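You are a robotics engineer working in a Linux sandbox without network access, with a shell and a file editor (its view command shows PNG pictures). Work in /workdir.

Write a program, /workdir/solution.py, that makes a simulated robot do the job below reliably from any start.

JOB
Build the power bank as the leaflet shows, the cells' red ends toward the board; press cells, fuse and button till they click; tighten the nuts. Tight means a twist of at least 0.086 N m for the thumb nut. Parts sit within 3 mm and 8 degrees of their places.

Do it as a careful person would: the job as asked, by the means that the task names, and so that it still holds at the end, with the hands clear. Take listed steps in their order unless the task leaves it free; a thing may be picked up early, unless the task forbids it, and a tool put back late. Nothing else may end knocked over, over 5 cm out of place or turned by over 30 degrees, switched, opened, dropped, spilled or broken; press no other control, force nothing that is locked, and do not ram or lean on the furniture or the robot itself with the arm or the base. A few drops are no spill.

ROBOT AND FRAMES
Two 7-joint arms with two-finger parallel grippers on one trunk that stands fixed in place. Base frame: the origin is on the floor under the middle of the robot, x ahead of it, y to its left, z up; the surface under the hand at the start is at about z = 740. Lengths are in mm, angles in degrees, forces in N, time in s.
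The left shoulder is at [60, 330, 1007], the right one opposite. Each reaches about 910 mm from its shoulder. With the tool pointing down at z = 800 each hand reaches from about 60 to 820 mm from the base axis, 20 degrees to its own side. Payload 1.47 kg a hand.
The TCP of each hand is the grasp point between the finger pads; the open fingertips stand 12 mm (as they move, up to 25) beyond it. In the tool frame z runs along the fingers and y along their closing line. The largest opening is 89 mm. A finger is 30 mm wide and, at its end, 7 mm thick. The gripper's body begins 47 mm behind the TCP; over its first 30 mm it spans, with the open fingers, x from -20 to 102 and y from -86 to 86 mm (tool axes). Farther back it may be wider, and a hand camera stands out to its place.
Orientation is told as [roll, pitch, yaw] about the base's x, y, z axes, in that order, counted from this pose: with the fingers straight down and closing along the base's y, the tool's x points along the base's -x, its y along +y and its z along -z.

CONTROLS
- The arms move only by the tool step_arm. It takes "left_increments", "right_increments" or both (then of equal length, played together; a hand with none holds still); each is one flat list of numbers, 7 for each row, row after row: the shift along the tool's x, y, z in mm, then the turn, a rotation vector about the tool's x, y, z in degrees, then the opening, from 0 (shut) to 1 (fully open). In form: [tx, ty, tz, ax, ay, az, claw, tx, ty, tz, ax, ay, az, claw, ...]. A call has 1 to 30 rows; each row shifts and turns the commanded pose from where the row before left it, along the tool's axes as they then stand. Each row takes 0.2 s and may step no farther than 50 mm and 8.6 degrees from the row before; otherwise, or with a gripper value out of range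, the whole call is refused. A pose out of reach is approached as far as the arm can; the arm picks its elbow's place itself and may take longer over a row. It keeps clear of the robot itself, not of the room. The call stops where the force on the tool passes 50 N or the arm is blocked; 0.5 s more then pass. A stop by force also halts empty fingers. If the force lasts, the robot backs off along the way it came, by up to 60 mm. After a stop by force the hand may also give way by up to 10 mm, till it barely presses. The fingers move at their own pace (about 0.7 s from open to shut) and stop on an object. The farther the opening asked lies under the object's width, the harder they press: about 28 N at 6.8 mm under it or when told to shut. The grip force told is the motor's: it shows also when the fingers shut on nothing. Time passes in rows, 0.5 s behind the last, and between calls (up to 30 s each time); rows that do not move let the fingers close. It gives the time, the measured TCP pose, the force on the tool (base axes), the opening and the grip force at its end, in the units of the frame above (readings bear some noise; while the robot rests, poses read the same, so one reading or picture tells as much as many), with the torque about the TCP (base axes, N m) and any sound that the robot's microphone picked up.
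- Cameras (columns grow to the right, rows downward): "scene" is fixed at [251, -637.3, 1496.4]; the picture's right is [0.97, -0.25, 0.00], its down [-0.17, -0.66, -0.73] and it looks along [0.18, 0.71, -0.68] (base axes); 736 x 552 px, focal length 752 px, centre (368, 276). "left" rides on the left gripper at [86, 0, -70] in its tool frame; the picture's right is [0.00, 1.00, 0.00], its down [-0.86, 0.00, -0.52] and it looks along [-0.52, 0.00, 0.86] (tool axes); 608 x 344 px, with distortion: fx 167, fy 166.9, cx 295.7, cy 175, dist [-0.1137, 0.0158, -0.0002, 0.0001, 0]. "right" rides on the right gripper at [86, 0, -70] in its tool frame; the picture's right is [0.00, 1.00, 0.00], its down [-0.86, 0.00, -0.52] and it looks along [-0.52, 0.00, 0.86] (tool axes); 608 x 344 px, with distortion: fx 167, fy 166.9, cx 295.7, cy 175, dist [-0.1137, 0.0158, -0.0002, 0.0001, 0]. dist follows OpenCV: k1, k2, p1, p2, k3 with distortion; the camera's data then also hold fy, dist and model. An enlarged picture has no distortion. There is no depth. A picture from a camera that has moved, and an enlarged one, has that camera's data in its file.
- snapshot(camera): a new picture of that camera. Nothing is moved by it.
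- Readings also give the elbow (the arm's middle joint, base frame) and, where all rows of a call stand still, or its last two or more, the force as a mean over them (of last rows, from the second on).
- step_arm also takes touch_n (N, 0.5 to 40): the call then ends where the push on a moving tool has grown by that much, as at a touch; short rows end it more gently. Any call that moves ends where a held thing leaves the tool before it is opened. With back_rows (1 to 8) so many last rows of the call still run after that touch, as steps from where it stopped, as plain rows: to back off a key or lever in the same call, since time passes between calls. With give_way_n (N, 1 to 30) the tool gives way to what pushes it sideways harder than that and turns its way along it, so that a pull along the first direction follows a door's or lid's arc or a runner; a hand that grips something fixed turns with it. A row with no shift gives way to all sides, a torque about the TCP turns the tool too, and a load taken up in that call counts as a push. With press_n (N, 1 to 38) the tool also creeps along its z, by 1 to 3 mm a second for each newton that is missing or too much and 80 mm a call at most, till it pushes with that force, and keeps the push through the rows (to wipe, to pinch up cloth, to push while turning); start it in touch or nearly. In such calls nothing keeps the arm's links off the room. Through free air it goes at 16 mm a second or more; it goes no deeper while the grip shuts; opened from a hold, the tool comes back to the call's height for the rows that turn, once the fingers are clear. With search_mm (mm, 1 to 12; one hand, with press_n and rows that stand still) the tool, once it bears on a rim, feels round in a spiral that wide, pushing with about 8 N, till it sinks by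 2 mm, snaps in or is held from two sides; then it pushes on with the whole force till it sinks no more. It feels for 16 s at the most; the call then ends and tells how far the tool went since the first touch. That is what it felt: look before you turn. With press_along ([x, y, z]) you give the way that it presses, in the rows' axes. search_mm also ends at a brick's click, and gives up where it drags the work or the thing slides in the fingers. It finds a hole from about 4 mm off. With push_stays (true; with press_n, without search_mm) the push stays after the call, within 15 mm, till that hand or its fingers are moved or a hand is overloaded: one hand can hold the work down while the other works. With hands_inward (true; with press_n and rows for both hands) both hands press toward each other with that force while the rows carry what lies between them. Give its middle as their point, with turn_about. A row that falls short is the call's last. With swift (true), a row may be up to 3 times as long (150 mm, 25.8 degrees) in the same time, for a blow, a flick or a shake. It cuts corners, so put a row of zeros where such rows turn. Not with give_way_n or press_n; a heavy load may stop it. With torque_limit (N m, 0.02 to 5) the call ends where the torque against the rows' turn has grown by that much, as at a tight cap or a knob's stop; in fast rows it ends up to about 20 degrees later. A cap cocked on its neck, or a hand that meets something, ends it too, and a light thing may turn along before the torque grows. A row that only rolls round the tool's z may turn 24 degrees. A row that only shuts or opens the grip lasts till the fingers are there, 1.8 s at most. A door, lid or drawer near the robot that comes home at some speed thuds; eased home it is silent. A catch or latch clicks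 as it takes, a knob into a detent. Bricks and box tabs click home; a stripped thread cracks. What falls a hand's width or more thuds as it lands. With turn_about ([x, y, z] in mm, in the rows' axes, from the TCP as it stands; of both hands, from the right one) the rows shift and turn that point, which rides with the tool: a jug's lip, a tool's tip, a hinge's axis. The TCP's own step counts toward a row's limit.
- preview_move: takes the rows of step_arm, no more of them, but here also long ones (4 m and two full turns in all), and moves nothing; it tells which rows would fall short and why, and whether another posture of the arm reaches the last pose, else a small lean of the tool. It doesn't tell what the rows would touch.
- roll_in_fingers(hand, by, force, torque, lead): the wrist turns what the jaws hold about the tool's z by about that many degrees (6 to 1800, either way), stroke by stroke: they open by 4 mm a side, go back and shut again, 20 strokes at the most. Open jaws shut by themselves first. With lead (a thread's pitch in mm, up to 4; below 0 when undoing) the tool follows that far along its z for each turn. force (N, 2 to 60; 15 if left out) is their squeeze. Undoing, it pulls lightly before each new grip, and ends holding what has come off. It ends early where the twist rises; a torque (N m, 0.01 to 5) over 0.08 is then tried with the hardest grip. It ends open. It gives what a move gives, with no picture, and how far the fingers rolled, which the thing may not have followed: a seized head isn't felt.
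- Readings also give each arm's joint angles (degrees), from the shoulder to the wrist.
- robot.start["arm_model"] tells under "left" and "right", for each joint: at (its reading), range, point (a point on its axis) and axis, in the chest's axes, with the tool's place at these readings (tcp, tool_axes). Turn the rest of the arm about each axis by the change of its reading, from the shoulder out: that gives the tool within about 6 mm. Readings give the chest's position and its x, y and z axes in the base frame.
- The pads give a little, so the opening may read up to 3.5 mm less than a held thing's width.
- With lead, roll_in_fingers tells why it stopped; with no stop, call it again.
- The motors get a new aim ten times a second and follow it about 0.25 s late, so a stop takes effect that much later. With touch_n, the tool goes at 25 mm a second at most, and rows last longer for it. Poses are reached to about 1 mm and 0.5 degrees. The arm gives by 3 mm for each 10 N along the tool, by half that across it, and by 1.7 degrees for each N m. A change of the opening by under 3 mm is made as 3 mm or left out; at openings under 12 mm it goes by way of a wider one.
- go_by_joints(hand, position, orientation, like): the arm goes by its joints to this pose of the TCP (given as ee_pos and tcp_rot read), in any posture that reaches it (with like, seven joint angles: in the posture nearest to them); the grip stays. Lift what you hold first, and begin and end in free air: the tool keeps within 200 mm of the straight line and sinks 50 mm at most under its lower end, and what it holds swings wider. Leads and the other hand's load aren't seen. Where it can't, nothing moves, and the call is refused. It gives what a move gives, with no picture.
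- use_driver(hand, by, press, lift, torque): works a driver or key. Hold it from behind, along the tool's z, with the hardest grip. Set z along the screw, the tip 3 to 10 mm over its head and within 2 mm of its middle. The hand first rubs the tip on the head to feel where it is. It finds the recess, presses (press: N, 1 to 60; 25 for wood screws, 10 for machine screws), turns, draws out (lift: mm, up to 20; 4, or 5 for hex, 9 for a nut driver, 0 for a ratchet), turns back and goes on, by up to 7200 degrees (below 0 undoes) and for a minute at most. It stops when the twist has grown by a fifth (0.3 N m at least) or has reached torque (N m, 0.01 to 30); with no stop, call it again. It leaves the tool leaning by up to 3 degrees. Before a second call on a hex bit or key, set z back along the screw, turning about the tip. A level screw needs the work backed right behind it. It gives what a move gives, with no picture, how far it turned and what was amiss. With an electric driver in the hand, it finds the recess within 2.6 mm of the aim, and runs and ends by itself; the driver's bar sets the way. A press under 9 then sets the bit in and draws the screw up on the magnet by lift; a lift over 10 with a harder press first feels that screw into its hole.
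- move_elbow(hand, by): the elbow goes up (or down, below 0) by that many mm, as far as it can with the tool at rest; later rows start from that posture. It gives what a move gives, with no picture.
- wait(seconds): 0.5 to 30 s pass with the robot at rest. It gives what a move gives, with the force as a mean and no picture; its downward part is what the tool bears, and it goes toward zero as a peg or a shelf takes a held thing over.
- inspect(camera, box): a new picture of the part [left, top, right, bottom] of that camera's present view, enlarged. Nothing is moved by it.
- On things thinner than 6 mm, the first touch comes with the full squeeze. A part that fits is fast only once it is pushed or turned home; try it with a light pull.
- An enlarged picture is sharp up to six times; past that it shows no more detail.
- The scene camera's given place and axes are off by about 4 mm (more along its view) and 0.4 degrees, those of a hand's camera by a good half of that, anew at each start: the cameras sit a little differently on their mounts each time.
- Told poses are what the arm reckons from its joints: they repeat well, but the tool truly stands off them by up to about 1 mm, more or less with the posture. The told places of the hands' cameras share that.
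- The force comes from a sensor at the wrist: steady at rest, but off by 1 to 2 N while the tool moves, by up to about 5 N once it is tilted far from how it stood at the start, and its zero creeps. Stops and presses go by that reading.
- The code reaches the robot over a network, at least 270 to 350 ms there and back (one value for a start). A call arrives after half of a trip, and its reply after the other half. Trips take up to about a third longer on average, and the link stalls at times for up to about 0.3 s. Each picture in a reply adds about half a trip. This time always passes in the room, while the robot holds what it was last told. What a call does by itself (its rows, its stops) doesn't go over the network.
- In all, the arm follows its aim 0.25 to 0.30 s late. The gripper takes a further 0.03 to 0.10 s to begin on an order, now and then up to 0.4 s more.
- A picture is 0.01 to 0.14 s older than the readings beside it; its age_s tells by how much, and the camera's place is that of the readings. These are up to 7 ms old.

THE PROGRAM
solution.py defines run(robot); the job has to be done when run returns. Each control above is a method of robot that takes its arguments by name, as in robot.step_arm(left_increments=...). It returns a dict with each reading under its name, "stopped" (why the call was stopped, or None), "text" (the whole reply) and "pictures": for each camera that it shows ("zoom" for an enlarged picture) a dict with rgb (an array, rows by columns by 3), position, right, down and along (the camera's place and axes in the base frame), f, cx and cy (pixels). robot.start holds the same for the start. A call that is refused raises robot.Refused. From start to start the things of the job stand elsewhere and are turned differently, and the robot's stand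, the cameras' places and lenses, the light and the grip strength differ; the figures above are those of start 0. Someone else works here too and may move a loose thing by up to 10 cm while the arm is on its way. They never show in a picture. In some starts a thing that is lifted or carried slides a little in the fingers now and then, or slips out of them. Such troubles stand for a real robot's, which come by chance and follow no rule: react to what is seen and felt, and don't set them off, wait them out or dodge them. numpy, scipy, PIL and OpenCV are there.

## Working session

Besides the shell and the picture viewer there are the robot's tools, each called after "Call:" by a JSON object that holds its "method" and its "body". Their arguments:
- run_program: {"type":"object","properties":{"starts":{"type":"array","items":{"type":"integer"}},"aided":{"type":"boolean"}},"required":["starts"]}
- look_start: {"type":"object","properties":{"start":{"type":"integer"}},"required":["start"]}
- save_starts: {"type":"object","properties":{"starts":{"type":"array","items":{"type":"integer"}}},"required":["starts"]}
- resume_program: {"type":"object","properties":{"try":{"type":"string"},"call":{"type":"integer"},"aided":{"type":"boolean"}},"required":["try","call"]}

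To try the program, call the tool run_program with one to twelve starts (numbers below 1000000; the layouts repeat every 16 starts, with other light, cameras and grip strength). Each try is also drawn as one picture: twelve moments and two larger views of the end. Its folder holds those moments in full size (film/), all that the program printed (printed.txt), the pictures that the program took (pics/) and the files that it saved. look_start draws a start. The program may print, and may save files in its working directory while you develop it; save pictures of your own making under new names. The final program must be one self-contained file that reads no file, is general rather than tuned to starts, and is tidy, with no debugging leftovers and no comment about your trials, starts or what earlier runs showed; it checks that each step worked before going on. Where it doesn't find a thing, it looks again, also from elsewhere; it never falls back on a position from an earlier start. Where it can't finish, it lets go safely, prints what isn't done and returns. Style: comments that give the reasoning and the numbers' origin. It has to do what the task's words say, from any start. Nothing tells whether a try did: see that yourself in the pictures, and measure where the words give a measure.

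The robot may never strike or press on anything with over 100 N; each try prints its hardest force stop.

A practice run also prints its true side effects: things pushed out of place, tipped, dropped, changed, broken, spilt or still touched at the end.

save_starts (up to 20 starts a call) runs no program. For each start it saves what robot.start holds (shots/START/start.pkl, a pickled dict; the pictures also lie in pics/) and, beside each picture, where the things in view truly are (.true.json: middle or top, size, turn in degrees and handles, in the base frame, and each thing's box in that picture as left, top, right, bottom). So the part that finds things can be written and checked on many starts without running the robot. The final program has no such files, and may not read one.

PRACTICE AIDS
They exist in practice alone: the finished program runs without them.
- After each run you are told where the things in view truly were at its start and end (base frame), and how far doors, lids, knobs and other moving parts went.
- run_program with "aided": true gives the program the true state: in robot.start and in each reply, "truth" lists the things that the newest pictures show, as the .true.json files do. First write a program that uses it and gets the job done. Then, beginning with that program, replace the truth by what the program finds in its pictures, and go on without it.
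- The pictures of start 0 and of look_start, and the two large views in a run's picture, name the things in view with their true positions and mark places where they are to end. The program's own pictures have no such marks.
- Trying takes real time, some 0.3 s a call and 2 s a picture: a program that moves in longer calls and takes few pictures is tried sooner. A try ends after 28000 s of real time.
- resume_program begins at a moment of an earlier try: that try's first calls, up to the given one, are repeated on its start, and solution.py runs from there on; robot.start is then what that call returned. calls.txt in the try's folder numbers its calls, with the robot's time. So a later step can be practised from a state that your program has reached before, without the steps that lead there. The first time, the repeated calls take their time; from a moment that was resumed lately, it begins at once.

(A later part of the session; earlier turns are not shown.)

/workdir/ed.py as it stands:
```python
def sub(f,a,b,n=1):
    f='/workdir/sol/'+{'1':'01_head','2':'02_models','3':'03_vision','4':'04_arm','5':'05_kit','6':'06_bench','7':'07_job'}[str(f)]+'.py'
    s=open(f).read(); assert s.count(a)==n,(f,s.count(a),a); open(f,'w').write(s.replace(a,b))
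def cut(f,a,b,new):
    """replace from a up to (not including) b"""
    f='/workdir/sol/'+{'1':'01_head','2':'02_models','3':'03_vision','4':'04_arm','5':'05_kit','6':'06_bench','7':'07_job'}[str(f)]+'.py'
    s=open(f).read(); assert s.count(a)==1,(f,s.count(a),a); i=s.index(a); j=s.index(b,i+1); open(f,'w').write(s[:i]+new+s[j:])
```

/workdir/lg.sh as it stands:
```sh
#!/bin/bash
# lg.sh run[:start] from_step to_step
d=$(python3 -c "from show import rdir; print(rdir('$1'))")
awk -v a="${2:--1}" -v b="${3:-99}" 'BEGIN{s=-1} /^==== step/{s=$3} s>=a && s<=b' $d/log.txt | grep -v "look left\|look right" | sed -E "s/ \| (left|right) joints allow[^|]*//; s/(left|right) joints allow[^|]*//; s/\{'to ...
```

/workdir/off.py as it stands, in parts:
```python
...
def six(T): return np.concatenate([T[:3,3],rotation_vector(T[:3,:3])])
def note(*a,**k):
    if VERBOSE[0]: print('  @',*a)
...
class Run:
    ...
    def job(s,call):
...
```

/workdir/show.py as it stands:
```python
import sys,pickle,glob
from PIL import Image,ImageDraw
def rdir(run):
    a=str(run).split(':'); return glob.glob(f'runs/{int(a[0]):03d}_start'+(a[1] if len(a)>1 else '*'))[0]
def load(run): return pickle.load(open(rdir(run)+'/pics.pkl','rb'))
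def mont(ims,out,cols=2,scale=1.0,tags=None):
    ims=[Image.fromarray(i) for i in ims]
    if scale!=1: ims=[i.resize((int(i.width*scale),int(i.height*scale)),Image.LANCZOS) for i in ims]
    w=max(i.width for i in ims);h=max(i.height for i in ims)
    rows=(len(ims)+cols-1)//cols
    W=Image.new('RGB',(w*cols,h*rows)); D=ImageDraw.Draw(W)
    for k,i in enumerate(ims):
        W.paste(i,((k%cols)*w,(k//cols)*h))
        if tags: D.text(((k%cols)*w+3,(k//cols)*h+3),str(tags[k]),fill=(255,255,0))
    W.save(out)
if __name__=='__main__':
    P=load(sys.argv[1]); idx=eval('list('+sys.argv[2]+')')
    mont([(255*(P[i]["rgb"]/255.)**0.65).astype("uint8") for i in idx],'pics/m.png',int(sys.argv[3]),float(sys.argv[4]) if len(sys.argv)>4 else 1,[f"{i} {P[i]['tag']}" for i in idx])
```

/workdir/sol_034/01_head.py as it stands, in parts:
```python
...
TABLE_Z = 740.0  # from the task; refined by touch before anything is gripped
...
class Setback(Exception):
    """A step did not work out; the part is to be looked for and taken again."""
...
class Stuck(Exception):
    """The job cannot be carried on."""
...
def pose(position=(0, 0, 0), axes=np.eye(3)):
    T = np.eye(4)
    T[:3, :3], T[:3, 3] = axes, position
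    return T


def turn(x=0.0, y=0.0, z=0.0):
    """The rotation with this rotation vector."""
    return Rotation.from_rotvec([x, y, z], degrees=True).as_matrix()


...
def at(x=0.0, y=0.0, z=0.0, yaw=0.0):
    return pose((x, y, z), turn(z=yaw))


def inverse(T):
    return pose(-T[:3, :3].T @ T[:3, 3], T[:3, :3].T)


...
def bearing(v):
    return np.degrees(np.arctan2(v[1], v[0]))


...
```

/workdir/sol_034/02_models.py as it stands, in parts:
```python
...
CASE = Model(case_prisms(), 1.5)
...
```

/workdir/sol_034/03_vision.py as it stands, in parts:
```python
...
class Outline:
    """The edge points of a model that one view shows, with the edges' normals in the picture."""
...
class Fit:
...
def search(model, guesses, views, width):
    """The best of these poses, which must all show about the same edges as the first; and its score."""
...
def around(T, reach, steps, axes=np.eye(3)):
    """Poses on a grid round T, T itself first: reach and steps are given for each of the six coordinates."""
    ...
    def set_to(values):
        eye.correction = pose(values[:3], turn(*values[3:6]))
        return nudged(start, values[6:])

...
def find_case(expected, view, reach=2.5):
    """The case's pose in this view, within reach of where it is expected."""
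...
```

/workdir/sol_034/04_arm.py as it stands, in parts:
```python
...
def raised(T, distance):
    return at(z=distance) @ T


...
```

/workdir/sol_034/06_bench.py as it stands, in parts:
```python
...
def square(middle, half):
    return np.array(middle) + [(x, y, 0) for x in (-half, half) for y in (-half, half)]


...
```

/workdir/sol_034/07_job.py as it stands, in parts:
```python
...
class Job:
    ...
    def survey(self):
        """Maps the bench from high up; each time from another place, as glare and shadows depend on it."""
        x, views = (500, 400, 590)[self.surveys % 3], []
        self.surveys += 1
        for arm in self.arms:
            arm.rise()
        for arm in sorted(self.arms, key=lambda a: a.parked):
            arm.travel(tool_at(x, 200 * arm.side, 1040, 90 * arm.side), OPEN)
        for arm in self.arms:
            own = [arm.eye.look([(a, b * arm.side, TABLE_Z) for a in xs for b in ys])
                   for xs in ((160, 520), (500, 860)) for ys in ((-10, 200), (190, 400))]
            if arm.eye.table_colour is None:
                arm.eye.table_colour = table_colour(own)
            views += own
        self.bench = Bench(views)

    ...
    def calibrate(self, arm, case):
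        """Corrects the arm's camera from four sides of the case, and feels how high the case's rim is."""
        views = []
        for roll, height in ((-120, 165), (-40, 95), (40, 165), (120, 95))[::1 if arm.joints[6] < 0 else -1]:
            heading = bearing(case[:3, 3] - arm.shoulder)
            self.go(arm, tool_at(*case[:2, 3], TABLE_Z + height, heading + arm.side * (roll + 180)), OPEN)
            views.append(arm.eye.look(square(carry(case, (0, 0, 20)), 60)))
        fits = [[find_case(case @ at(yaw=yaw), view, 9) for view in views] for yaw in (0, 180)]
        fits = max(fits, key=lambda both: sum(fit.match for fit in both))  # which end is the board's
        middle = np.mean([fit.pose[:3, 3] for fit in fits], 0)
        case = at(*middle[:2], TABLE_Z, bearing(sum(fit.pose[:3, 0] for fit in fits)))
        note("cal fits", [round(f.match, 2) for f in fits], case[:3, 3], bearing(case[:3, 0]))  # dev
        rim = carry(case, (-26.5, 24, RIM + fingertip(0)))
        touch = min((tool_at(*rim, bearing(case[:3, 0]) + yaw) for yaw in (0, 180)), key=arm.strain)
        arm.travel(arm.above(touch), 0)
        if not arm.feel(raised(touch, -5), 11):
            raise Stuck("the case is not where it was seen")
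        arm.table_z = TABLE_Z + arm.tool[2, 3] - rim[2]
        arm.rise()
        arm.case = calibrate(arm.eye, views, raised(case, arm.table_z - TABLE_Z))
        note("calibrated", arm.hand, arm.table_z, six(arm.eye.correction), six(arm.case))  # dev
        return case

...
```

```bash
cd /workdir && W=230 ./lg.sh 34:58 -1 -1; grep -h "calibrated\|cal fits" runs/034_start*/log.txt | cut -c1-170; sed -n 250,363p sol/03_vision.py
```

```text
#1 t3.4 r 13  [500.4 -200.6 1040.3] [0.0 0.1 -90.0] F [-0.2 -0.1 0.1] w 88.9 J3 -48 J7 -70 
#2 t7.0 l 13  [500.4 199.7 1039.9] [0.0 0.2 90.2] F [-0.1 0.1 -0.4] w 88.9 J3 -13 J7 -73 
  @ case [505.   2. 740.] leaflet 750.0 
#11 t18.1 l 17  [299.9 500.1 999.9] [-0.1 0.1 -145.0] F [0.2 -0.5 0.0] w 88.9 J3 -20 J7 13 
#12 t21.2 r 10  [504.8 1.7 903.9] [-0.2 0.1 -23.6] F [0.1 0.0 0.1] w 88.9 J3 -36 J7 -130 
#14 t24.9 r 11  [505.0 1.0 834.9] [0.1 0.1 -103.2] F [-0.2 -0.1 0.2] w 88.9 J3 -47 J7 -60 
#16 t28.8 r 12  [504.4 1.8 905.0] [0.1 0.1 176.9] F [0.0 0.2 -0.1] w 88.9 J3 -67 J7 16 
#18 t32.7 r 12  [505.1 1.3 835.0] [0.1 0.1 96.7] F [0.1 -0.3 0.1] w 88.9 J3 -72 J7 87 
  @ cal fits [np.float64(0.45) np.float64(0.66) np.float64(0.66) np.float64(0.67)] [508.74   6.13 740.  ] 0.03 
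#20 t42.7 r 13  [459.0 -330.7 979.0] [-0.3 0.0 -179.9] F [-0.1 0.1 0.1] w 0.0 J3 -127 J7 -18 
#21 t46.3 r go_by_joints {'position': [459.5038114862282 -330.00410215297893 979.5] 'orientation': [0 0 180] 'like': [0 0 0 115 0 65 0]} [459.3 -329.8 979.6] [-0.3 0.0 179.9] F [-0.3 0.1 0.0] w 0.0 J3 -0 J7 -0 
#22 t49.9 r 13  [482.2 28.8 822.7] [0.1 0.0 -179.9] F [-0.8 -0.4 0.0] w 0.0 J3 18 J7 48 
#23 t53.3 r 14 T3 [482.2 29.0 801.7] [0.1 0.0 -179.9] F [-0.2 0.0 0.4] w 0.0 J3 17 J7 48 | stopped in row 12 (right hand): TOUCH
#24 t54.4 r 1  [481.8 28.4 823.9] [0.2 0.0 -179.9] F [-0.3 -0.4 0.2] w 0.0 J3 18 J7 48 
  @ calibrated right 740.2 [ 0.79 -2.34  4.77 -0.    0.12  0.08] [508.67   5.8  740.2   -0.    -0.     0.03] 
#25 t62.4 r 18  [299.8 -500.8 1000.9] [-0.1 -0.2 145.1] F [-0.3 0.0 0.2] w 0.0 J3 -18 J7 11 
#26 t66.8 l 17  [507.4 5.7 834.9] [0.1 0.1 -95.9] F [0.1 0.0 0.1] w 88.9 J3 24 J7 130 
#28 t70.7 l 12  [508.4 5.6 904.7] [0.0 0.2 -175.9] F [0.2 -0.4 -0.1] w 88.9 J3 38 J7 51 
#30 t74.7 l 12  [507.9 5.7 835.0] [0.1 -0.2 104.1] F [0.1 -0.2 -0.2] w 88.9 J3 49 J7 -19 
#32 t78.6 l 12  [508.5 6.4 904.9] [-0.1 0.1 24.2] F [0.0 -0.2 0.2] w 88.9 J3 68 J7 -95 
  @ cal fits [np.float64(0.24) np.float64(0.32) np.float64(0.2) np.float64(0.27)] [508.95   5.37 740.  ] -0.21 
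#34 t89.5 l 21  [460.4 330.2 980.2] [0.0 0.1 -180.0] F [0.4 0.0 -0.1] w 0.0 J3 125 J7 19 
#35 t93.3 l go_by_joints {'position': [460.24621468924056 330.150628404038 980.1] 'orientation': [0 0 180] 'like': [0 0 0 115 0 65 0]} [459.5 330.1 980.1] [0.1 0.0 179.8] F [0.0 -0.4 -0.4] w 0.0 J3 -0 J7 -0 
#36 t96.7 l 12  [484.3 29.5 823.3] [0.1 -0.2 179.8] F [0.0 -0.3 -0.3] w 0.0 J3 17 J7 41 
#37 t100.1 l 14 T3 [483.8 29.9 801.5] [0.1 -0.1 179.9] F [0.3 0.0 0.5] w 0.0 J3 16 J7 42 | stopped in row 13 (left hand): TOUCH
#38 t101.3 l 1  [483.0 30.7 824.6] [-0.2 0.0 179.8] F [-0.3 -0.3 -0.2] w 0.0 J3 17 J7 41 
  @ calibrated left 740.0 [ 1.05  3.03  5.99  0.54 -0.44 -0.29] [508.35   6.07 740.     0.     0.     0.18] 
  @ cal fits [np.float64(0.63), np.float64(0.23), np.float64(0.63), np.float64(0.67)] [408.1   56.37 740.  ] -0.67 
  @ calibrated right 739.8 [ 2.56  0.48 -0.98 -0.01  0.11  0.03] [408.09  56.13 739.8    0.01  -0.    -0.06] 
  @ cal fits [np.float64(0.73), np.float64(0.72), np.float64(0.73), np.float64(0.72)] [409.01  55.93 740.  ] 0.02 
  @ calibrated left 740.0 [ 1.59  1.26  2.08 -0.16  0.16  0.05] [408.62  56.03 740.     0.02  -0.     0.05] 
  @ cal fits [np.float64(0.73), np.float64(0.74), np.float64(0.71), np.float64(0.7)] [558.13 -94.   740.  ] 0.16 
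  @ calibrated right 739.6 [-0.5   0.33 -2.08  0.07 -0.23 -0.19] [558.16 -93.74 739.6    0.    -0.01   0.27] 
  @ cal fits [np.float64(0.72), np.float64(0.73), np.float64(0.69), np.float64(0.71)] [558.85 -94.32 740.  ] -0.22 
  @ calibrated left 739.7 [ 0.22 -1.13  0.25 -0.15  0.12  0.03] [558.83 -94.37 739.7    0.01  -0.01  -0.2 ] 
  @ cal fits [np.float64(0.72), np.float64(0.58), np.float64(0.7), np.float64(0.71)] [508.38   5.57 740.  ] -0.26 
  @ calibrated right 739.5 [-0.11 -1.17 -0.3  -0.08 -0.04  0.09] [508.33   5.51 739.5   -0.01  -0.    -0.31] 
  @ cal fits [np.float64(0.73), np.float64(0.72), np.float64(0.76), np.float64(0.74)] [508.15   6.05 740.  ] -0.03 
  @ calibrated left 739.4 [ 1.47 -0.6  -0.4   0.3  -0.04 -0.06] [508.22   5.79 739.4    0.01  -0.     0.02] 
  @ cal fits [np.float64(0.42), np.float64(0.72), np.float64(0.71), np.float64(0.69)] [409.81 -44.37 740.  ] 0.06 
  @ calibrated right 740.3 [ 1.01 -2.23  4.2   0.01  0.01 -0.03] [409.78 -44.63 740.3   -0.01  -0.01   0.15] 
  @ cal fits [np.float64(0.78), np.float64(0.75), np.float64(0.75), np.float64(0.72)] [408.77 -44.96 740.  ] -0.05 
  @ calibrated left 739.6 [ 0.45  1.76  2.55  0.09 -0.07 -0.1 ] [408.53 -44.54 739.6   -0.    -0.02   0.05] 
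  @ cal fits [np.float64(0.67), np.float64(0.65), np.float64(0.65), np.float64(0.66)] [407.65  54.48 740.  ] -0.04 
  @ calibrated right 739.6 [-0.76  0.87  1.74  0.3   0.04  0.06] [407.49  54.51 739.6   -0.02   0.    -0.08] 
  @ cal fits [np.float64(0.66), np.float64(0.7), np.float64(0.66), np.float64(0.67)] [407.94  55.25 740.  ] -0.08 
  @ calibrated left 739.9 [ 0.56  0.14  0.09 -0.08 -0.05 -0.03] [407.86  55.24 739.9    0.    -0.01  -0.06] 
  @ cal fits [np.float64(0.75), np.float64(0.71), np.float64(0.68), np.float64(0.71)] [559.03   5.92 740.  ] 0.04 
  @ calibrated right 740.3 [ 0.91  0.88 -1.13 -0.05  0.21  0.11] [559.12   5.69 740.3   -0.01  -0.01   0.04] 
  @ cal fits [np.float64(0.72), np.float64(0.75), np.float64(0.79), np.float64(0.76)] [558.49   5.07 740.  ] -0.4 
  @ calibrated left 740.4 [-0.81 -2.35 -0.87  0.01  0.01  0.01] [558.84   5.01 740.4   -0.01  -0.01  -0.41] 
  @ cal fits [np.float64(0.73), np.float64(0.77), np.float64(0.73), np.float64(0.68)] [556.51   4.94 740.  ] 0.06 
  @ calibrated right 740.0 [-0.88 -0.66 -1.34  0.13  0.05  0.05] [556.63   5.12 740.    -0.     0.01   0.04] 
  @ cal fits [np.float64(0.68), np.float64(0.72), np.float64(0.73), np.float64(0.68)] [557.26   4.53 740.  ] -0.11 
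  @ calibrated left 739.2 [ 1.37 -2.43  4.04 -0.09  0.04 -0.01] [557.14   4.45 739.2   -0.01   0.    -0.08] 
  @ cal fits [np.float64(0.66), np.float64(0.67), np.float64(0.66), np.float64(0.66)] [458.47 -45.09 740.  ] -0.08 
  @ calibrated right 739.3 [ 2.07  2.17 -3.73 -0.07  0.07 -0.01] [458.62 -45.36 739.3   -0.02   0.01  -0.03] 
  @ cal fits [np.float64(0.72), np.float64(0.75), np.float64(0.71), np.float64(0.57)] [457.73 -45.34 740.  ] -0.05 
  @ calibrated left 739.5 [-0.21 -1.66  3.14  0.09  0.14  0.02] [457.51 -45.58 739.5   -0.     0.    -0.05] 
  @ cal fits [np.float64(0.45), np.float64(0.66), np.float64(0.66), np.float64(0.67)] [508.74   6.13 740.  ] 0.03 
  @ calibrated right 740.2 [ 0.79 -2.34  4.77 -0.    0.12  0.08] [508.67   5.8  740.2   -0.    -0.     0.03] 
  @ cal fits [np.float64(0.24), np.float64(0.32), np.float64(0.2), np.float64(0.27)] [508.95   5.37 740.  ] -0.21 
  @ calibrated left 740.0 [ 1.05  3.03  5.99  0.54 -0.44 -0.29] [508.35   6.07 740.     0.     0.     0.18] 
  @ cal fits [np.float64(0.71), np.float64(0.71), np.float64(0.7), np.float64(0.73)] [457.06 105.5  740.  ] -0.05 
  @ calibrated right 739.8 [-1.22  2.05 -2.58  0.15 -0.13 -0.06] [456.85 105.68 739.8   -0.01  -0.01  -0.03] 
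  @ cal fits [np.float64(0.73), np.float64(0.65), np.float64(0.59), np.float64(0.71)] [457.4  104.72 740.  ] 0.0 
  @ calibrated left 739.8 [-1.13 -1.72  2.9   0.   -0.13  0.02] [457.63 104.83 739.8   -0.01  -0.    -0.07] 
  @ cal fits [np.float64(0.54), np.float64(0.25), np.float64(0.55), np.float64(0.74)] [558.26 -44.   740.  ] 0.2 
  @ calibrated right 739.8 [-0.44 -1.    6.34  0.27 -0.07 -0.05] [558.08 -43.49 739.8    0.02  -0.     0.18] 
  @ cal fits [np.float64(0.64), np.float64(0.68), np.float64(0.67), np.float64(0.65)] [559.24 -44.63 740.  ] -0.14 
  @ calibrated left 740.1 [ 1.03  1.37  3.47  0.29 -0.08 -0.06] [558.91 -44.35 740.1    0.01  -0.01  -0.11] 
  @ cal fits [np.float64(0.73), np.float64(0.71), np.float64(0.7), np.float64(0.73)] [408.26 105.38 740.  ] 0.02 
  @ calibrated right 739.8 [-2.5   1.48 -1.11 -0.09 -0.18 -0.08] [407.78 105.53 739.8   -0.02   0.     0.04] 
  @ cal fits [np.float64(0.76), np.float64(0.76), np.float64(0.79), np.float64(0.76)] [408.22 105.1  740.  ] -0.3 
  @ calibrated left 739.7 [-1.27  2.08  2.58  0.03 -0.1  -0.04] [407.98 105.58 739.7    0.01   0.    -0.3 ] 
    def gaps(self, window):
        """For each point, how far along its normal the picture's edge lies (pixels), and how clear that edge is."""
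        reach = max(1.5, window * self.scale)
        steps = np.arange(-np.ceil(reach) - 2, np.ceil(reach) + 2.1, 0.5)
        line = self.uv[:, None] + steps[:, None] * self.normal[:, None]
        profile = sum(sample(self.view.rgb, line + side * self.along[:, None]) for side in (-1.5, -0.5, 0.5, 1.5)) / 4
        slope = np.linalg.norm(profile[:, 4:] - profile[:, :-4], axis=-1)
        slope /= np.linalg.norm(profile, axis=-1).mean(1, keepdims=True) + 25
        steps, left, middle, right = steps[3:-3], slope[:, :-2], slope[:, 1:-1], slope[:, 2:]
        clear = middle ** 2 / (middle ** 2 + 0.05 ** 2) * ((middle >= left) & (middle > right))
        rows, best = np.arange(len(slope)), (clear * np.exp(-0.5 * (steps / reach) ** 2)).argmax(1)
        left, middle, right = left[rows, best], middle[rows, best], right[rows, best]
        between = np.clip(0.25 * (left - right) / np.minimum(left - 2 * middle + right, -1e-9), -0.25, 0.25)
        return steps[best] + between, clear[rows, best]

    def weighed_gaps(self, window):
        """Gaps with weights that leave out far ones (Tukey's), per square pixel."""
        gap, clear = self.gaps(window)
        fade = np.maximum(0, 1 - (gap / max(1.2, window * self.scale)) ** 2) ** 2
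        # An edge is found to about 0.3 pixels, but neighbouring points err alike: hence a whole pixel.
        return gap, clear * fade

    def across(self, T):
        return (self.view.project(carry(T, self.points)) * self.normal).sum(1)


@dataclass
class Fit:
    pose: np.ndarray
    match: float        # the share of the visible edges that lie on edges of the picture; the worst view counts most
    spread: np.ndarray  # the uncertainty that is left in each of the six coordinates


def search(model, guesses, views, width):
    """The best of these poses, which must all show about the same edges as the first; and its score."""
    guesses = np.array(guesses)
    outlines = [o for o in (Outline(model, guesses[0], v) for v in views) if len(o.points) >= 8]
    if not outlines:
        return guesses[0], 0.0
    scores = np.mean([o.scores(guesses, width) for o in outlines], 0)
    return guesses[scores.argmax()], scores.max()


def around(T, reach, steps, axes=np.eye(3)):
    """Poses on a grid round T, T itself first: reach and steps are given for each of the six coordinates."""
    ranges = [np.arange(-int(r / s), int(r / s) + 1) * s if r else [0.0] for r, s in zip(reach, steps)]
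    grid = np.stack(np.meshgrid(*ranges), -1).reshape(-1, 6)
    grid = grid[np.argsort(np.abs(grid).sum(1))]
    poses = np.tile(T, (len(grid), 1, 1))
    poses[:, :3, 3] += grid[:, :3] @ axes.T
    poses[:, :3, :3] = Rotation.from_rotvec(grid[:, 3:] @ axes.T, degrees=True).as_matrix() @ T[:3, :3]
    return poses


def refine(model, start, views, doubt, expected=None, axes=np.eye(3), windows=(1.2, 1.0, 0.7, 0.5, 0.4, 0.4)):
    """Gauss-Newton fit of the edges, held to the expected pose within doubt (three shifts, three turns)."""
    T, expected = start, start if expected is None else expected
    prior = np.diag(1 / np.square(np.array(doubt, float)))
    for window in windows:
        off = np.concatenate([axes.T @ (T[:3, 3] - expected[:3, 3]),
                              axes.T @ rotation_vector(T[:3, :3] @ expected[:3, :3].T)])
        normal, target, matches = prior.copy(), -prior @ off, []
        for view in views:
            outline = Outline(model, T, view)
            if len(outline.points) < 8:
                continue
            gap, weight = outline.weighed_gaps(window)
            base = outline.across(T)
            slopes = np.column_stack([(outline.across(nudged(T, 0.01 * e, axes)) - base) / 0.01 for e in np.eye(6)])
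            normal += slopes.T @ (slopes * weight[:, None])
            target += slopes.T @ (gap * weight)
            matches.append(weight.mean())
        T = nudged(T, np.linalg.solve(normal, target), axes)
    match = len(matches) / sum(1 / (m + 1e-9) for m in matches) if matches else 0.0
    return Fit(T, match, np.sqrt(np.diag(np.linalg.inv(normal))))


def calibrate(eye, views, case):
    """Correct a camera's place on its mount from views of the case at several yaws; gives the case's pose."""
    # The task tells how far a mount is off. The case lies level, and its height was felt.
    prior = np.diag(1 / np.square([3, 3, 3, 0.4, 0.4, 0.4, 5, 5, 0.05, 0.05, 0.05, 3]))
    start, off = case, np.zeros(12)

    def set_to(values):
        eye.correction = pose(values[:3], turn(*values[3:6]))
        return nudged(start, values[6:])

    # Each view is first fitted alone, since the views disagree by twice the camera's error.
    alone = [find_case(case, view, 7).pose for view in views]
    marks = [Outline(CASE, T, view) for T, view in zip(alone, views)]
    for window in (None, None, 0.8, 0.5, 0.4, 0.4):
        normal, target = prior.copy(), -prior @ off
        for view, mark in zip(views, marks):
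            T = set_to(off)
            outline = Outline(CASE, T, view) if window else mark
            base = outline.across(T)
            gap, weight = outline.weighed_gaps(window) if window else ((mark.uv * mark.normal).sum(1) - base, 1.0)
            slopes = np.column_stack([(outline.across(set_to(off + 0.01 * e)) - base) / 0.01 for e in np.eye(12)])
            weight = weight * np.full(len(gap), 0.05)  # the told poses, not the edges, set the accuracy here
            normal += slopes.T @ (slopes * weight[:, None])
            target += slopes.T @ (gap * weight)
        off += np.linalg.solve(normal, target)
    return set_to(off)


def find_case(expected, view, reach=2.5):
    """The case's pose in this view, within reach of where it is expected."""
    axes, T = expected[:3, :3], expected
    if reach > 3:
        T, _ = search(CASE, around(T, (reach, reach, 3, 0, 0, 2), (1.5, 1.5, 3, 1, 1, 1), axes), [view], 1.2)
    T, _ = search(CASE, around(T, (2.5, 2.5, 1, 0, 0, 0.5), (0.6, 0.6, 1, 1, 1, 0.5), axes), [view], 0.6)
    return refine(CASE, T, [view], (3, 3, 1, 0.03, 0.03, 2), expected, axes, (1.0, 0.7, 0.5, 0.4))
```

```bash
cd /workdir && cat > e3.py <<'EOF'
from ed import *
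sub(3,'''def calibrate(eye, views, case):
    """Correct a camera's place on its mount from views of the case at several yaws; gives the case's pose."""''',
'''def calibrate(eye, views, fits, case):
    """Corrects a camera's place on its mount from views of the case at several yaws; gives the case's pose.
    It starts from each view's own fit, since the views disagree by twice the camera's error."""''')
sub(3,'''    prior = np.diag(1 / np.square([3, 3, 3, 0.4, 0.4, 0.4, 5, 5, 0.05, 0.05, 0.05, 3]))
    start, off = case, np.zeros(12)
''','''    prior = np.diag(1 / np.square([3, 3, 4, 0.4, 0.4, 0.4, 5, 5, 0.05, 0.05, 0.05, 3]))
    start, off = case, np.zeros(12)
''')
sub(3,'''    # Each view is first fitted alone, since the views disagree by twice the camera's error.
    alone = [find_case(case, view, 7).pose for view in views]
    marks = [Outline(CASE, T, view) for T, view in zip(alone, views)]
    for window in (None, None, 0.8, 0.5, 0.4, 0.4):
        normal, target = prior.copy(), -prior @ off
        for view, mark in zip(views, marks):
            T = set_to(off)
''','''    marks = [Outline(CASE, fit.pose, view) for fit, view in zip(fits, views)]
    trusts = [float(fit.match > 0.7 * max(f.match for f in fits)) for fit in fits]
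    for window in (None, None, 1.2, 0.8, 0.5, 0.4, 0.4):
        normal, target = prior.copy(), -prior @ off
        for view, mark, trust in zip(views, marks, trusts):
            T = set_to(off)
''')
sub(3,'((mark.uv * mark.normal).sum(1) - base, 1.0)','((mark.uv * mark.normal).sum(1) - base, trust)')
cut(3,'def find_case(expected, view, reach=2.5):','    T, _ = search(CASE, around(T, (2.5','''def find_case(expected, view, rough=False):
    """The case's pose in this view. A rough guess, or an uncorrected camera, may be off by 15 mm in any direction."""
    axes, T = expected[:3, :3], expected
    if rough:
        T, _ = search(CASE, around(T, (15, 15, 15, 0, 0, 1.5), (1.9, 2.5, 3.7, 1, 1, 1.5), axes), [view], 1.6)
        T, _ = search(CASE, around(T, (3, 3, 4, 0, 0, 1.5), (1, 1, 2, 1, 1, 0.75), axes), [view], 1.0)
        expected = pose(T[:3, 3], axes)
''')
cut(7,'''        fits = [[find_case(case @ at(yaw=yaw), view, 9)''','''        note("cal fits"''','''        fits = [[find_case(case @ at(yaw=yaw), view, rough=True) for view in views] for yaw in (0, 180)]
        fits = max(fits, key=lambda both: sum(fit.match for fit in both))  # which end is the board's
        middle = np.median([fit.pose[:3, 3] for fit in fits], 0)
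        case = at(*middle[:2], TABLE_Z, bearing(sum(fit.pose[:3, 0] for fit in fits)))
        case = calibrate(arm.eye, views, fits, case)
        fits = [find_case(case, view) for view in views]
        if np.median([fit.match for fit in fits]) < 0.45:
            raise Setback("the case could not be made out")
''')
sub(7,'calibrate(arm.eye, views, raised(case, arm.table_z - TABLE_Z))','calibrate(arm.eye, views, fits, raised(case, arm.table_z - case[2, 3]))')
sub(7,'''            raise Stuck("the case is not where it was seen")''','''            raise Setback("the case is not where it was seen")''')
sub(7,'''                for arm in self.arms:
                    case = self.calibrate(arm, case)
                return
''','''                with suppress(Setback):
                    for arm in self.arms:
                        case = self.calibrate(arm, case)
                    return
''')
EOF
python3 e3.py
cat > t37.py <<'EOF'
from off import *
rng=np.random.default_rng(int(sys.argv[1]))
for run in sys.argv[2:]:
    r=Run(run); job=r.job(0)
    g=[l for l in r.log if '@ case' in l][0]; g=np.array(re.search(r'\[(.*?)\]',g)[1].split(),float)
    for k,arm in enumerate(job.arms):
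        ref=None; old=arm.eye.correction.copy()
        for trial in range(3):
            views=[r.view(job,n) for n,_ in r.looks[8+4*k:12+4*k]]
            P=np.eye(4)
            if trial: # total error drawn anew, large
                E=pose(rng.normal(0,1,3)*[3,3,5.5],turn(*rng.normal(0,.3,3))); P=ref@inverse(E)
            for v in views: v.told=v.told@P
            arm.eye.correction=np.eye(4)
            case=at(*(g[:2]+(rng.normal(0,3,2) if trial else 0)),TABLE_Z,rng.uniform(-1.5,1.5))
            t=time.time()
            fits = [[find_case(case @ at(yaw=yaw), view, rough=True) for view in views] for yaw in (0, 180)]
            other=sum(f.match for f in fits[1])/4
            fits = max(fits, key=lambda both: sum(fit.match for fit in both))
            m0=[f.match for f in fits]
            middle = np.median([fit.pose[:3, 3] for fit in fits], 0)
            case = at(*middle[:2], TABLE_Z, bearing(sum(fit.pose[:3, 0] for fit in fits)))
            case = calibrate(arm.eye, views, fits, case)
            fits = [find_case(case, view) for view in views]
            case=calibrate(arm.eye, views, fits, raised(case, arm.table_z - case[2, 3]))
            c=P@arm.eye.correction
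            if not trial: ref=c
            print(run,arm.hand,trial,np.array(m0),round(other,2),np.array([f.match for f in fits]),six(arm.eye.correction)[:3],'diff',six(inverse(ref if trial else old)@c),round(time.time()-t),flush=True)
EOF
(python3 t37.py 1 34:58 34:61 34:48 34:53 > o1.txt &  python3 t37.py 2 34:52 34:56 34:59 34:63 > o2.txt; wait); cat o1.txt o2.txt
```

```text
34:58 right 0 [0.66 0.66 0.23 0.67] 0.47 [0.67 0.66 0.67 0.68] [ 0.79 -2.34  4.79] diff [0.   0.01 0.02 0.   0.   0.  ] 19
34:58 right 1 [0.64 0.65 0.66 0.66] 0.45 [0.67 0.66 0.67 0.68] [ 2.69  0.88 -7.15] diff [ 0.22 -0.11  0.02 -0.03 -0.08  0.14] 19
34:58 right 2 [0.67 0.66 0.67 0.68] 0.44 [0.67 0.66 0.67 0.68] [-0.21  1.59 -4.03] diff [-0.3  -0.05  0.02 -0.01  0.1  -0.17] 20
34:58 left 0 [0.64 0.69 0.69 0.63] 0.3 [0.64 0.69 0.69 0.64] [-1.26  0.02 10.26] diff [-2.27 -2.98  4.31 -0.57  0.57  0.4 ] 19
34:58 left 1 [0.51 0.23 0.59 0.55] 0.25 [0.64 0.69 0.69 0.64] [ 0.05 -0.85  7.12] diff [ 0.03 -0.02  0.   -0.01 -0.01  0.07] 20
34:58 left 2 [0.59 0.65 0.64 0.56] 0.42 [0.64 0.69 0.69 0.63] [ 0.85  6.29 -6.09] diff [ 0.2  -0.06  0.03 -0.01 -0.07  0.1 ] 17
34:61 right 0 [0.72 0.72 0.72 0.75] 0.5 [0.72 0.71 0.73 0.76] [-0.44 -0.99  6.35] diff [ 0.    0.01  0.01  0.   -0.    0.  ] 17
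34:61 right 1 [0.71 0.71 0.72 0.75] 0.52 [0.72 0.71 0.73 0.76] [ 0.12 -3.63 -3.74] diff [-0.21  0.05  0.02  0.01  0.07 -0.12] 16
34:61 right 2 [0.7  0.68 0.71 0.75] 0.44 [0.72 0.71 0.73 0.76] [2.04 2.71 1.78] diff [ 0.26  0.04  0.01  0.01 -0.09  0.15] 17
34:61 left 0 [0.63 0.69 0.67 0.6 ] 0.46 [0.64 0.68 0.69 0.66] [1.03 1.39 3.49] diff [ 0.    0.02  0.02  0.   -0.    0.  ] 17
34:61 left 1 [0.61 0.68 0.67 0.64] 0.45 [0.64 0.68 0.69 0.66] [-3.42 -0.85  0.32] diff [ 0.32  0.1   0.03  0.02 -0.12  0.21] 18
34:61 left 2 [0.62 0.69 0.66 0.64] 0.4 [0.64 0.68 0.69 0.66] [ 2.42 -4.85  1.42] diff [ 0.15  0.09  0.02  0.02 -0.05  0.1 ] 18
34:48 right 0 [0.64 0.64 0.63 0.67] 0.46 [0.64 0.63 0.64 0.67] [ 2.54  0.48 -0.98] diff [-0.02 -0.    0.   -0.    0.01 -0.01] 18
34:48 right 1 [0.62 0.61 0.63 0.63] 0.33 [0.64 0.63 0.64 0.67] [-3.6  -0.35 -2.44] diff [ 0.84 -0.02  0.01 -0.01 -0.29  0.48] 19
34:48 right 2 [0.62 0.63 0.62 0.66] 0.47 [0.64 0.63 0.64 0.67] [-1.69 -0.06  2.44] diff [ 0.23 -0.06 -0.01 -0.02 -0.08  0.11] 19
34:48 left 0 [0.73 0.73 0.73 0.72] 0.46 [0.73 0.73 0.75 0.72] [1.59 1.24 2.08] diff [ 0.   -0.02  0.   -0.   -0.    0.  ] 17
34:48 left 1 [0.72 0.72 0.75 0.72] 0.49 [0.73 0.73 0.75 0.72] [-0.85  0.06 -7.82] diff [-0.44 -0.04  0.02 -0.01  0.15 -0.25] 18
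34:48 left 2 [0.6  0.67 0.72 0.69] 0.46 [0.73 0.73 0.75 0.72] [ 1.33 -2.74 -8.32] diff [ 0.18 -0.12  0.01 -0.03 -0.07  0.12] 17
34:53 right 0 [0.67 0.65 0.65 0.66] 0.42 [0.69 0.66 0.66 0.67] [-0.76  0.87  1.74] diff [-0.  0. -0.  0.  0. -0.] 18
34:53 right 1 [0.64 0.63 0.26 0.65] 0.4 [0.69 0.66 0.66 0.67] [-0.35 -2.    2.6 ] diff [-0.39  0.14  0.02  0.04  0.13 -0.23] 17
34:53 right 2 [0.68 0.64 0.64 0.67] 0.43 [0.69 0.66 0.66 0.67] [ 7.34 -2.93 -6.86] diff [-0.3   0.08  0.02  0.02  0.1  -0.15] 17
34:53 left 0 [0.66 0.7  0.66 0.66] 0.44 [0.66 0.7  0.66 0.67] [0.56 0.15 0.09] diff [ 0.  0.  0.  0. -0. -0.] 16
34:53 left 1 [0.65 0.32 0.65 0.66] 0.45 [0.66 0.7  0.66 0.67] [-0.09 -2.46 -1.75] diff [ 0.44  0.07  0.01  0.02 -0.16  0.27] 16
34:53 left 2 [0.66 0.7  0.65 0.66] 0.41 [0.66 0.7  0.66 0.67] [-0.12  1.51 -2.31] diff [ 0.04 -0.02  0.   -0.01 -0.01  0.01] 16
34:52 right 0 [0.76 0.41 0.71 0.69] 0.39 [0.76 0.73 0.71 0.69] [ 1.01 -2.23  4.21] diff [-0.  0.  0.  0.  0. -0.] 20
34:52 right 1 [0.7  0.66 0.67 0.64] 0.45 [0.76 0.73 0.71 0.69] [ -1.13  -1.32 -13.41] diff [ 0.44 -0.08  0.02 -0.02 -0.15  0.24] 19
34:52 right 2 [0.75 0.72 0.29 0.69] 0.46 [0.76 0.73 0.71 0.69] [ 2.96 -0.9  -1.79] diff [ 0.02  0.03  0.01  0.01 -0.01  0.01] 18
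34:52 left 0 [0.78 0.75 0.75 0.72] 0.48 [0.77 0.75 0.75 0.73] [0.06 1.46 2.62] diff [-0.39 -0.3   0.07 -0.07  0.14  0.06] 17
34:52 left 1 [0.76 0.74 0.74 0.72] 0.51 [0.77 0.75 0.75 0.73] [1.85 0.57 1.82] diff [-0.68  0.01  0.    0.    0.24 -0.4 ] 20
34:52 left 2 [0.76 0.73 0.72 0.7 ] 0.42 [0.77 0.75 0.75 0.73] [-4.34  2.46  0.71] diff [ 0.17 -0.07 -0.   -0.02 -0.06  0.09] 19
34:56 right 0 [0.66 0.67 0.66 0.66] 0.43 [0.66 0.67 0.66 0.66] [ 2.06  2.16 -3.74] diff [-0.   -0.   -0.01 -0.    0.   -0.  ] 17
34:56 right 1 [0.67 0.66 0.65 0.65] 0.4 [0.66 0.67 0.66 0.66] [-1.25  0.77  9.88] diff [ 0.02  0.04 -0.03  0.01 -0.01  0.02] 17
34:56 right 2 [0.64 0.66 0.25 0.66] 0.41 [0.66 0.67 0.66 0.66] [-5.77  3.44  5.67] diff [-0.15  0.06 -0.02  0.01  0.06 -0.12] 17
34:56 left 0 [0.72 0.75 0.7  0.71] 0.4 [0.71 0.75 0.7  0.71] [-0.21 -1.66  3.15] diff [ 0.   -0.    0.01  0.   -0.   -0.  ] 17
34:56 left 1 [0.71 0.74 0.7  0.7 ] 0.45 [0.71 0.75 0.7  0.71] [-0.91 -2.27  3.57] diff [-0.07  0.04  0.    0.01  0.02 -0.03] 18
34:56 left 2 [0.71 0.27 0.68 0.58] 0.33 [0.72 0.75 0.71 0.71] [-6.84  3.46  0.41] diff [ 0.46 -0.14  0.   -0.04 -0.16  0.26] 18
34:59 right 0 [0.71 0.71 0.7  0.73] 0.44 [0.71 0.72 0.7  0.73] [-1.22  2.05 -2.58] diff [-0. -0. -0. -0.  0. -0.] 17
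34:59 right 1 [0.72 0.72 0.43 0.73] 0.48 [0.71 0.72 0.7  0.73] [4.59 1.13 2.29] diff [-0.71  0.07  0.    0.01  0.24 -0.4 ] 19
34:59 right 2 [0.29 0.71 0.52 0.71] 0.35 [0.71 0.72 0.7  0.73] [-2.06  0.64  6.19] diff [ 0.66  0.08 -0.01  0.02 -0.23  0.37] 18
34:59 left 0 [0.72 0.74 0.46 0.71] 0.49 [0.73 0.74 0.73 0.72] [-1.14 -1.66  2.92] diff [-0.    0.06  0.02  0.02  0.    0.  ] 17
34:59 left 1 [0.72 0.71 0.7  0.68] 0.51 [0.73 0.74 0.73 0.72] [-1.46 -2.01 -3.7 ] diff [-0.16  0.1   0.03  0.03  0.05 -0.06] 17
34:59 left 2 [0.7  0.69 0.68 0.63] 0.5 [0.73 0.74 0.73 0.72] [ 6.58  0.79 -2.52] diff [-0.8  -0.16 -0.   -0.05  0.28 -0.46] 17
34:63 right 0 [0.73 0.71 0.7  0.73] 0.51 [0.72 0.72 0.7  0.73] [-2.5   1.48 -1.12] diff [ 0.   -0.   -0.01 -0.   -0.   -0.  ] 18
34:63 right 1 [0.72 0.7  0.69 0.73] 0.37 [0.72 0.72 0.7  0.73] [-0.24 -2.91  9.2 ] diff [ 0.24 -0.   -0.03 -0.   -0.08  0.14] 17
34:63 right 2 [0.72 0.69 0.68 0.71] 0.47 [0.72 0.72 0.7  0.73] [ 2.13 -1.92 -3.01] diff [-0.27  0.09  0.01  0.02  0.09 -0.13] 17
34:63 left 0 [0.76 0.76 0.79 0.76] 0.54 [0.76 0.76 0.8  0.77] [-1.27  2.07  2.58] diff [ 0.   -0.01  0.   -0.   -0.   -0.  ] 16
34:63 left 1 [0.76 0.76 0.8  0.76] 0.42 [0.76 0.76 0.8  0.77] [ 2.   -1.26 11.41] diff [ 0.34  0.07 -0.01  0.02 -0.12  0.22] 16
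34:63 left 2 [0.72 0.74 0.79 0.53] 0.49 [0.76 0.76 0.8  0.77] [ 1.46 -4.47  3.66] diff [ 0.4   0.21  0.03  0.06 -0.14  0.25] 16
```

```bash
cd /workdir && cat > sb.sh <<'EOF'
#!/bin/bash
# sb.sh run:start pattern before after
d=$(python3 -c "from show import rdir; print(rdir('$1'))")
W=${W:-200} ./lg.sh $1 | sed 's/.press_along.: \[[^]]*\]//; s/ | stopped in row [0-9]* ([a-z]* hand)//' | grep -B${3:-8} -A${4:-4} -m${5:-1} "$2"
EOF
chmod +x sb.sh; for s in 48 49 50; do echo == $s; ./sb.sh 34:$s "did not close" 9 14; done
```

```text
== 48
  @ spot cell clamp [ 467.5   179.14  743.49    0.04    0.   -116.01] 0.46 [d074]
  @ plan right shift 5.73 23.0 [476.26 197.1  768.71] -116.01 [d075]
#273 t564.4 r 4  [476.7 196.3 823.7] [0.2 0.2 -115.9] F [0.3 0.0 0.5] w 22.4 J3 -15 J7 -18 
  @ measure [ 467.56  179.3   743.31   -0.02   -0.05 -116.38] [ 467.57  179.32  743.3    -0.02   -0.06 -116.4 ] 0.78 0.82 [d076]
  @ plan right shift 5.73 23.0 [476.46 197.26 768.49] -116.4 [d077]
#275 t567.7 r 1  [476.8 196.3 820.0] [0.2 -0.3 -116.5] F [0.0 0.1 0.6] w 22.4 J3 -15 J7 -18 
#276 t571.4 r 14 T3 [476.1 196.4 769.0] [0.2 0.1 -116.4] F [0.1 -0.2 0.1] w 22.4 J3 -13 J7 -18 
#277 t572.7 r 1  [477.0 197.3 771.5] [0.2 0.2 -116.4] F [0.1 -0.2 4.8] w 0.0 J3 -14 J7 -18 
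#278 t574.4 r 1  [476.8 197.1 771.3] [0.2 0.0 -116.4] F [0.2 -0.3 0.5] w 22.8 J3 -13 J7 -18 
  @ SETBACK the fingers did not close on it as they should 
#279 t575.9 r 3  [476.5 196.5 822.4] [0.2 0.1 -116.5] F [0.3 -0.3 0.3] w 22.8 J3 -14 J7 -18 
#280 t578.0 r 5  [406.5 116.9 853.3] [0.0 0.0 -134.9] F [0.3 -0.2 0.3] w 88.8 J3 -19 J7 0 
#282 t580.1 r 4  [467.5 178.2 853.9] [0.0 -0.1 -134.8] F [0.1 -0.1 0.1] w 88.8 J3 -16 J7 -0 
  @ spot cell clamp [466.13 180.87 743.47   0.01  -0.03  67.05] 0.5 [d078]
  @ spot cell clamp [466.13 180.87 743.47   0.01  -0.03  67.05] 0.5 [d079]
  @ plan right shift 6.98 17.2 [470.8  191.91 768.69] -112.95 [d080]
#284 t585.5 r 4  [471.4 191.5 824.2] [0.0 -0.1 -113.1] F [0.4 -0.4 0.4] w 17.6 J3 -13 J7 -21 
  @ measure [466.04 180.81 743.22  -0.01  -0.    66.87] [466.04 180.81 743.21  -0.02  -0.    66.87] 0.76 0.83 [d081]
  @ plan right shift 6.98 17.2 [470.75 191.85 768.41] -113.13 [d082]
#286 t588.7 r 1  [470.9 190.6 820.0] [0.0 0.0 -113.2] F [0.3 -0.4 0.6] w 17.6 J3 -13 J7 -21 
#287 t592.4 r 14 T3 [471.0 190.7 767.9] [0.0 0.0 -113.2] F [0.0 -0.3 0.4] w 17.6 J3 -12 J7 -21 
#288 t593.7 r 1  [471.1 190.7 768.2] [0.0 0.0 -113.2] F [0.1 -0.1 0.4] w 14.0 J3 -12 J7 -21 
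#289 t595.4 r 4  [470.6 190.5 828.2] [0.0 -0.1 -113.2] F [0.0 -0.4 0.1] w 14.0 J3 -12 J7 -20 
  @ set down [310.   -30.   743.5   -0.     0.    86.81] 
== 49
  @ spot cell clamp [ 355.06 -193.39  743.31   -0.01   -0.03   96.43] 0.65 [d066]
  @ plan left seat 0.26 23.0 [ 355.05 -193.39  766.32] 96.43 
#248 t507.0 l 4  [354.2 -193.5 824.5] [-0.2 -0.1 96.5] F [0.4 -0.2 0.4] w 22.8 J3 39 J7 -5 
  @ measure [ 355.14 -193.41  743.23   -0.      0.01   96.43] [ 355.16 -193.43  743.22   -0.      0.01   96.42] 0.78 0.84 [d067]
  @ plan left seat 0.26 23.0 [ 355.16 -193.42  766.23] 96.42 
#250 t510.1 l 1  [355.0 -194.0 820.3] [-0.2 -0.1 96.6] F [0.3 0.1 0.1] w 22.8 J3 39 J7 -5 
#251 t514.1 l 15 T3 [355.0 -193.8 766.1] [0.2 -0.3 96.6] F [0.0 -0.4 0.3] w 22.8 J3 36 J7 -3 
#252 t515.8 l 1  [354.7 -193.8 766.1] [0.2 -0.3 96.6] F [0.0 -0.4 0.3] w 0.0 J3 36 J7 -3 
#253 t517.0 l 1  [354.7 -193.8 766.1] [0.2 -0.3 96.6] F [0.1 -0.4 0.3] w 22.8 J3 36 J7 -3 
  @ SETBACK the fingers did not close on it as they should 
#254 t518.6 l 3  [355.0 -193.3 824.2] [0.2 -0.3 96.6] F [0.0 0.3 -0.4] w 22.8 J3 39 J7 -5 
#255 t520.5 l 4  [311.6 -118.5 854.7] [0.3 0.1 120.0] F [0.2 -0.1 0.0] w 88.7 J3 41 J7 13 
#257 t522.9 l 4  [354.2 -194.5 854.8] [0.2 0.2 119.9] F [0.6 -0.2 -0.4] w 88.7 J3 36 J7 15 
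  @ spot cell clamp [ 332.24 -192.18  743.51    0.02   -0.02   89.11] 0.27 [d068]
  @ spot cell clamp [ 332.24 -192.18  743.51    0.02   -0.02   89.11] 0.27 [d069]
  @ spot cell clamp [ 332.26 -190.51  743.1     0.      0.     90.33] 0.26 [d070]
  @ spot cell clamp [ 332.26 -190.51  743.1     0.      0.     90.33] 0.26 [d071]
  @ spot cell clamp [ 332.18 -214.12  743.32    0.      0.01   89.9 ] 0.29 [d072]
  @ spot cell clamp [ 332.18 -214.12  743.32    0.      0.01   89.9 ] 0.29 [d073]
  @ spot cell clamp [ 329.75 -172.16  743.38    0.      0.01  -54.2 ] 0.21 [d074]
  @ spot cell clamp [ 329.75 -172.16  743.38    0.      0.01  -54.2 ] 0.21 [d075]
#259 t533.4 l 15  [400.4 199.5 1040.5] [0.2 0.1 89.8] F [0.2 -0.5 0.1] w 88.7 J3 19 J7 -76 
#260 t537.7 r 17  [400.5 -200.9 1039.3] [0.0 -0.1 -90.1] F [-0.4 0.1 0.2] w 88.7 J3 -17 J7 -62 
#269 t548.9 r 17  [298.8 -501.4 999.5] [0.1 -0.3 144.9] F [-0.2 0.2 0.2] w 88.7 J3 -24 J7 15 
== 50
  @ spot cell clamp [ 367.81 -190.04  743.37   -0.05   -0.03 -102.54] 0.75 [d051]
  @ plan left seat 0.22 23.0 [ 367.81 -190.02  766.38] 77.46 
#204 t419.8 l 7  [366.8 -190.8 824.7] [0.1 0.0 77.5] F [-0.3 0.3 -0.1] w 23.2 J3 31 J7 -29 
  @ measure [ 367.96 -190.42  743.69   -0.14   -0.13 -102.51] [ 367.99 -190.51  743.68   -0.14   -0.13 -102.53] 0.72 0.71 [d052]
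  @ plan left seat 0.22 23.0 [ 368.   -190.44  766.69] 77.47 
#206 t422.6 l 1  [367.8 -190.8 820.8] [0.1 0.0 77.5] F [-0.1 0.2 -0.1] w 23.2 J3 31 J7 -29 
#207 t426.5 l 15 T3 [367.7 -190.9 766.1] [0.1 0.4 77.5] F [-0.3 0.0 0.0] w 23.2 J3 28 J7 -28 
#208 t427.9 l 1  [367.7 -191.0 766.4] [0.1 0.5 77.5] F [-0.2 0.1 0.0] w 0.0 J3 28 J7 -28 
#209 t429.2 l 1  [367.7 -191.0 766.4] [0.1 0.5 77.6] F [-0.3 0.0 -0.3] w 22.8 J3 28 J7 -28 
  @ SETBACK the fingers did not close on it as they should 
#210 t430.7 l 3  [367.7 -190.4 823.8] [0.1 0.5 77.6] F [0.1 0.4 -0.4] w 22.8 J3 31 J7 -29 
#211 t433.2 l 7  [324.9 -115.9 855.1] [-0.5 -0.1 120.2] F [-0.1 0.1 -0.1] w 88.8 J3 28 J7 8 
#213 t435.4 l 4  [366.9 -190.1 854.9] [0.0 0.2 120.0] F [-0.3 0.3 -0.2] w 88.8 J3 25 J7 10 
  @ spot cell clamp [ 282.74 -204.74  743.17    0.01    0.     90.34] 0.32 [d053]
  @ spot cell clamp [ 282.74 -204.74  743.17    0.01    0.     90.34] 0.32 [d054]
  @ spot cell clamp [ 282.84 -237.49  743.09    0.01    0.01   90.12] 0.27 [d055]
  @ spot cell clamp [ 282.84 -237.49  743.09    0.01    0.01   90.12] 0.27 [d056]
  @ spot cell clamp [ 282.68 -190.35  743.17    0.      0.01   90.13] 0.37 [d057]
  @ spot cell clamp [ 282.68 -190.35  743.17    0.      0.01   90.13] 0.37 [d058]
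  @ spot cell clamp [ 399.95 -119.63  743.29   -0.04   -0.02 -122.68] 0.41 [d059]
  @ spot cell clamp [ 399.95 -119.63  743.29   -0.04   -0.02 -122.68] 0.41 [d060]
#215 t445.5 l 15  [399.8 199.5 1040.0] [-0.1 0.0 90.1] F [-0.2 0.3 -0.1] w 88.8 J3 7 J7 -72 
#216 t449.9 r 17  [399.0 -200.3 1039.6] [-0.1 0.1 -89.8] F [0.1 0.0 0.2] w 88.4 J3 -9 J7 -66 
#225 t460.6 r 17  [298.5 -501.0 1000.0] [0.1 0.1 144.9] F [0.2 0.3 0.3] w 88.4 J3 -18 J7 11 
```

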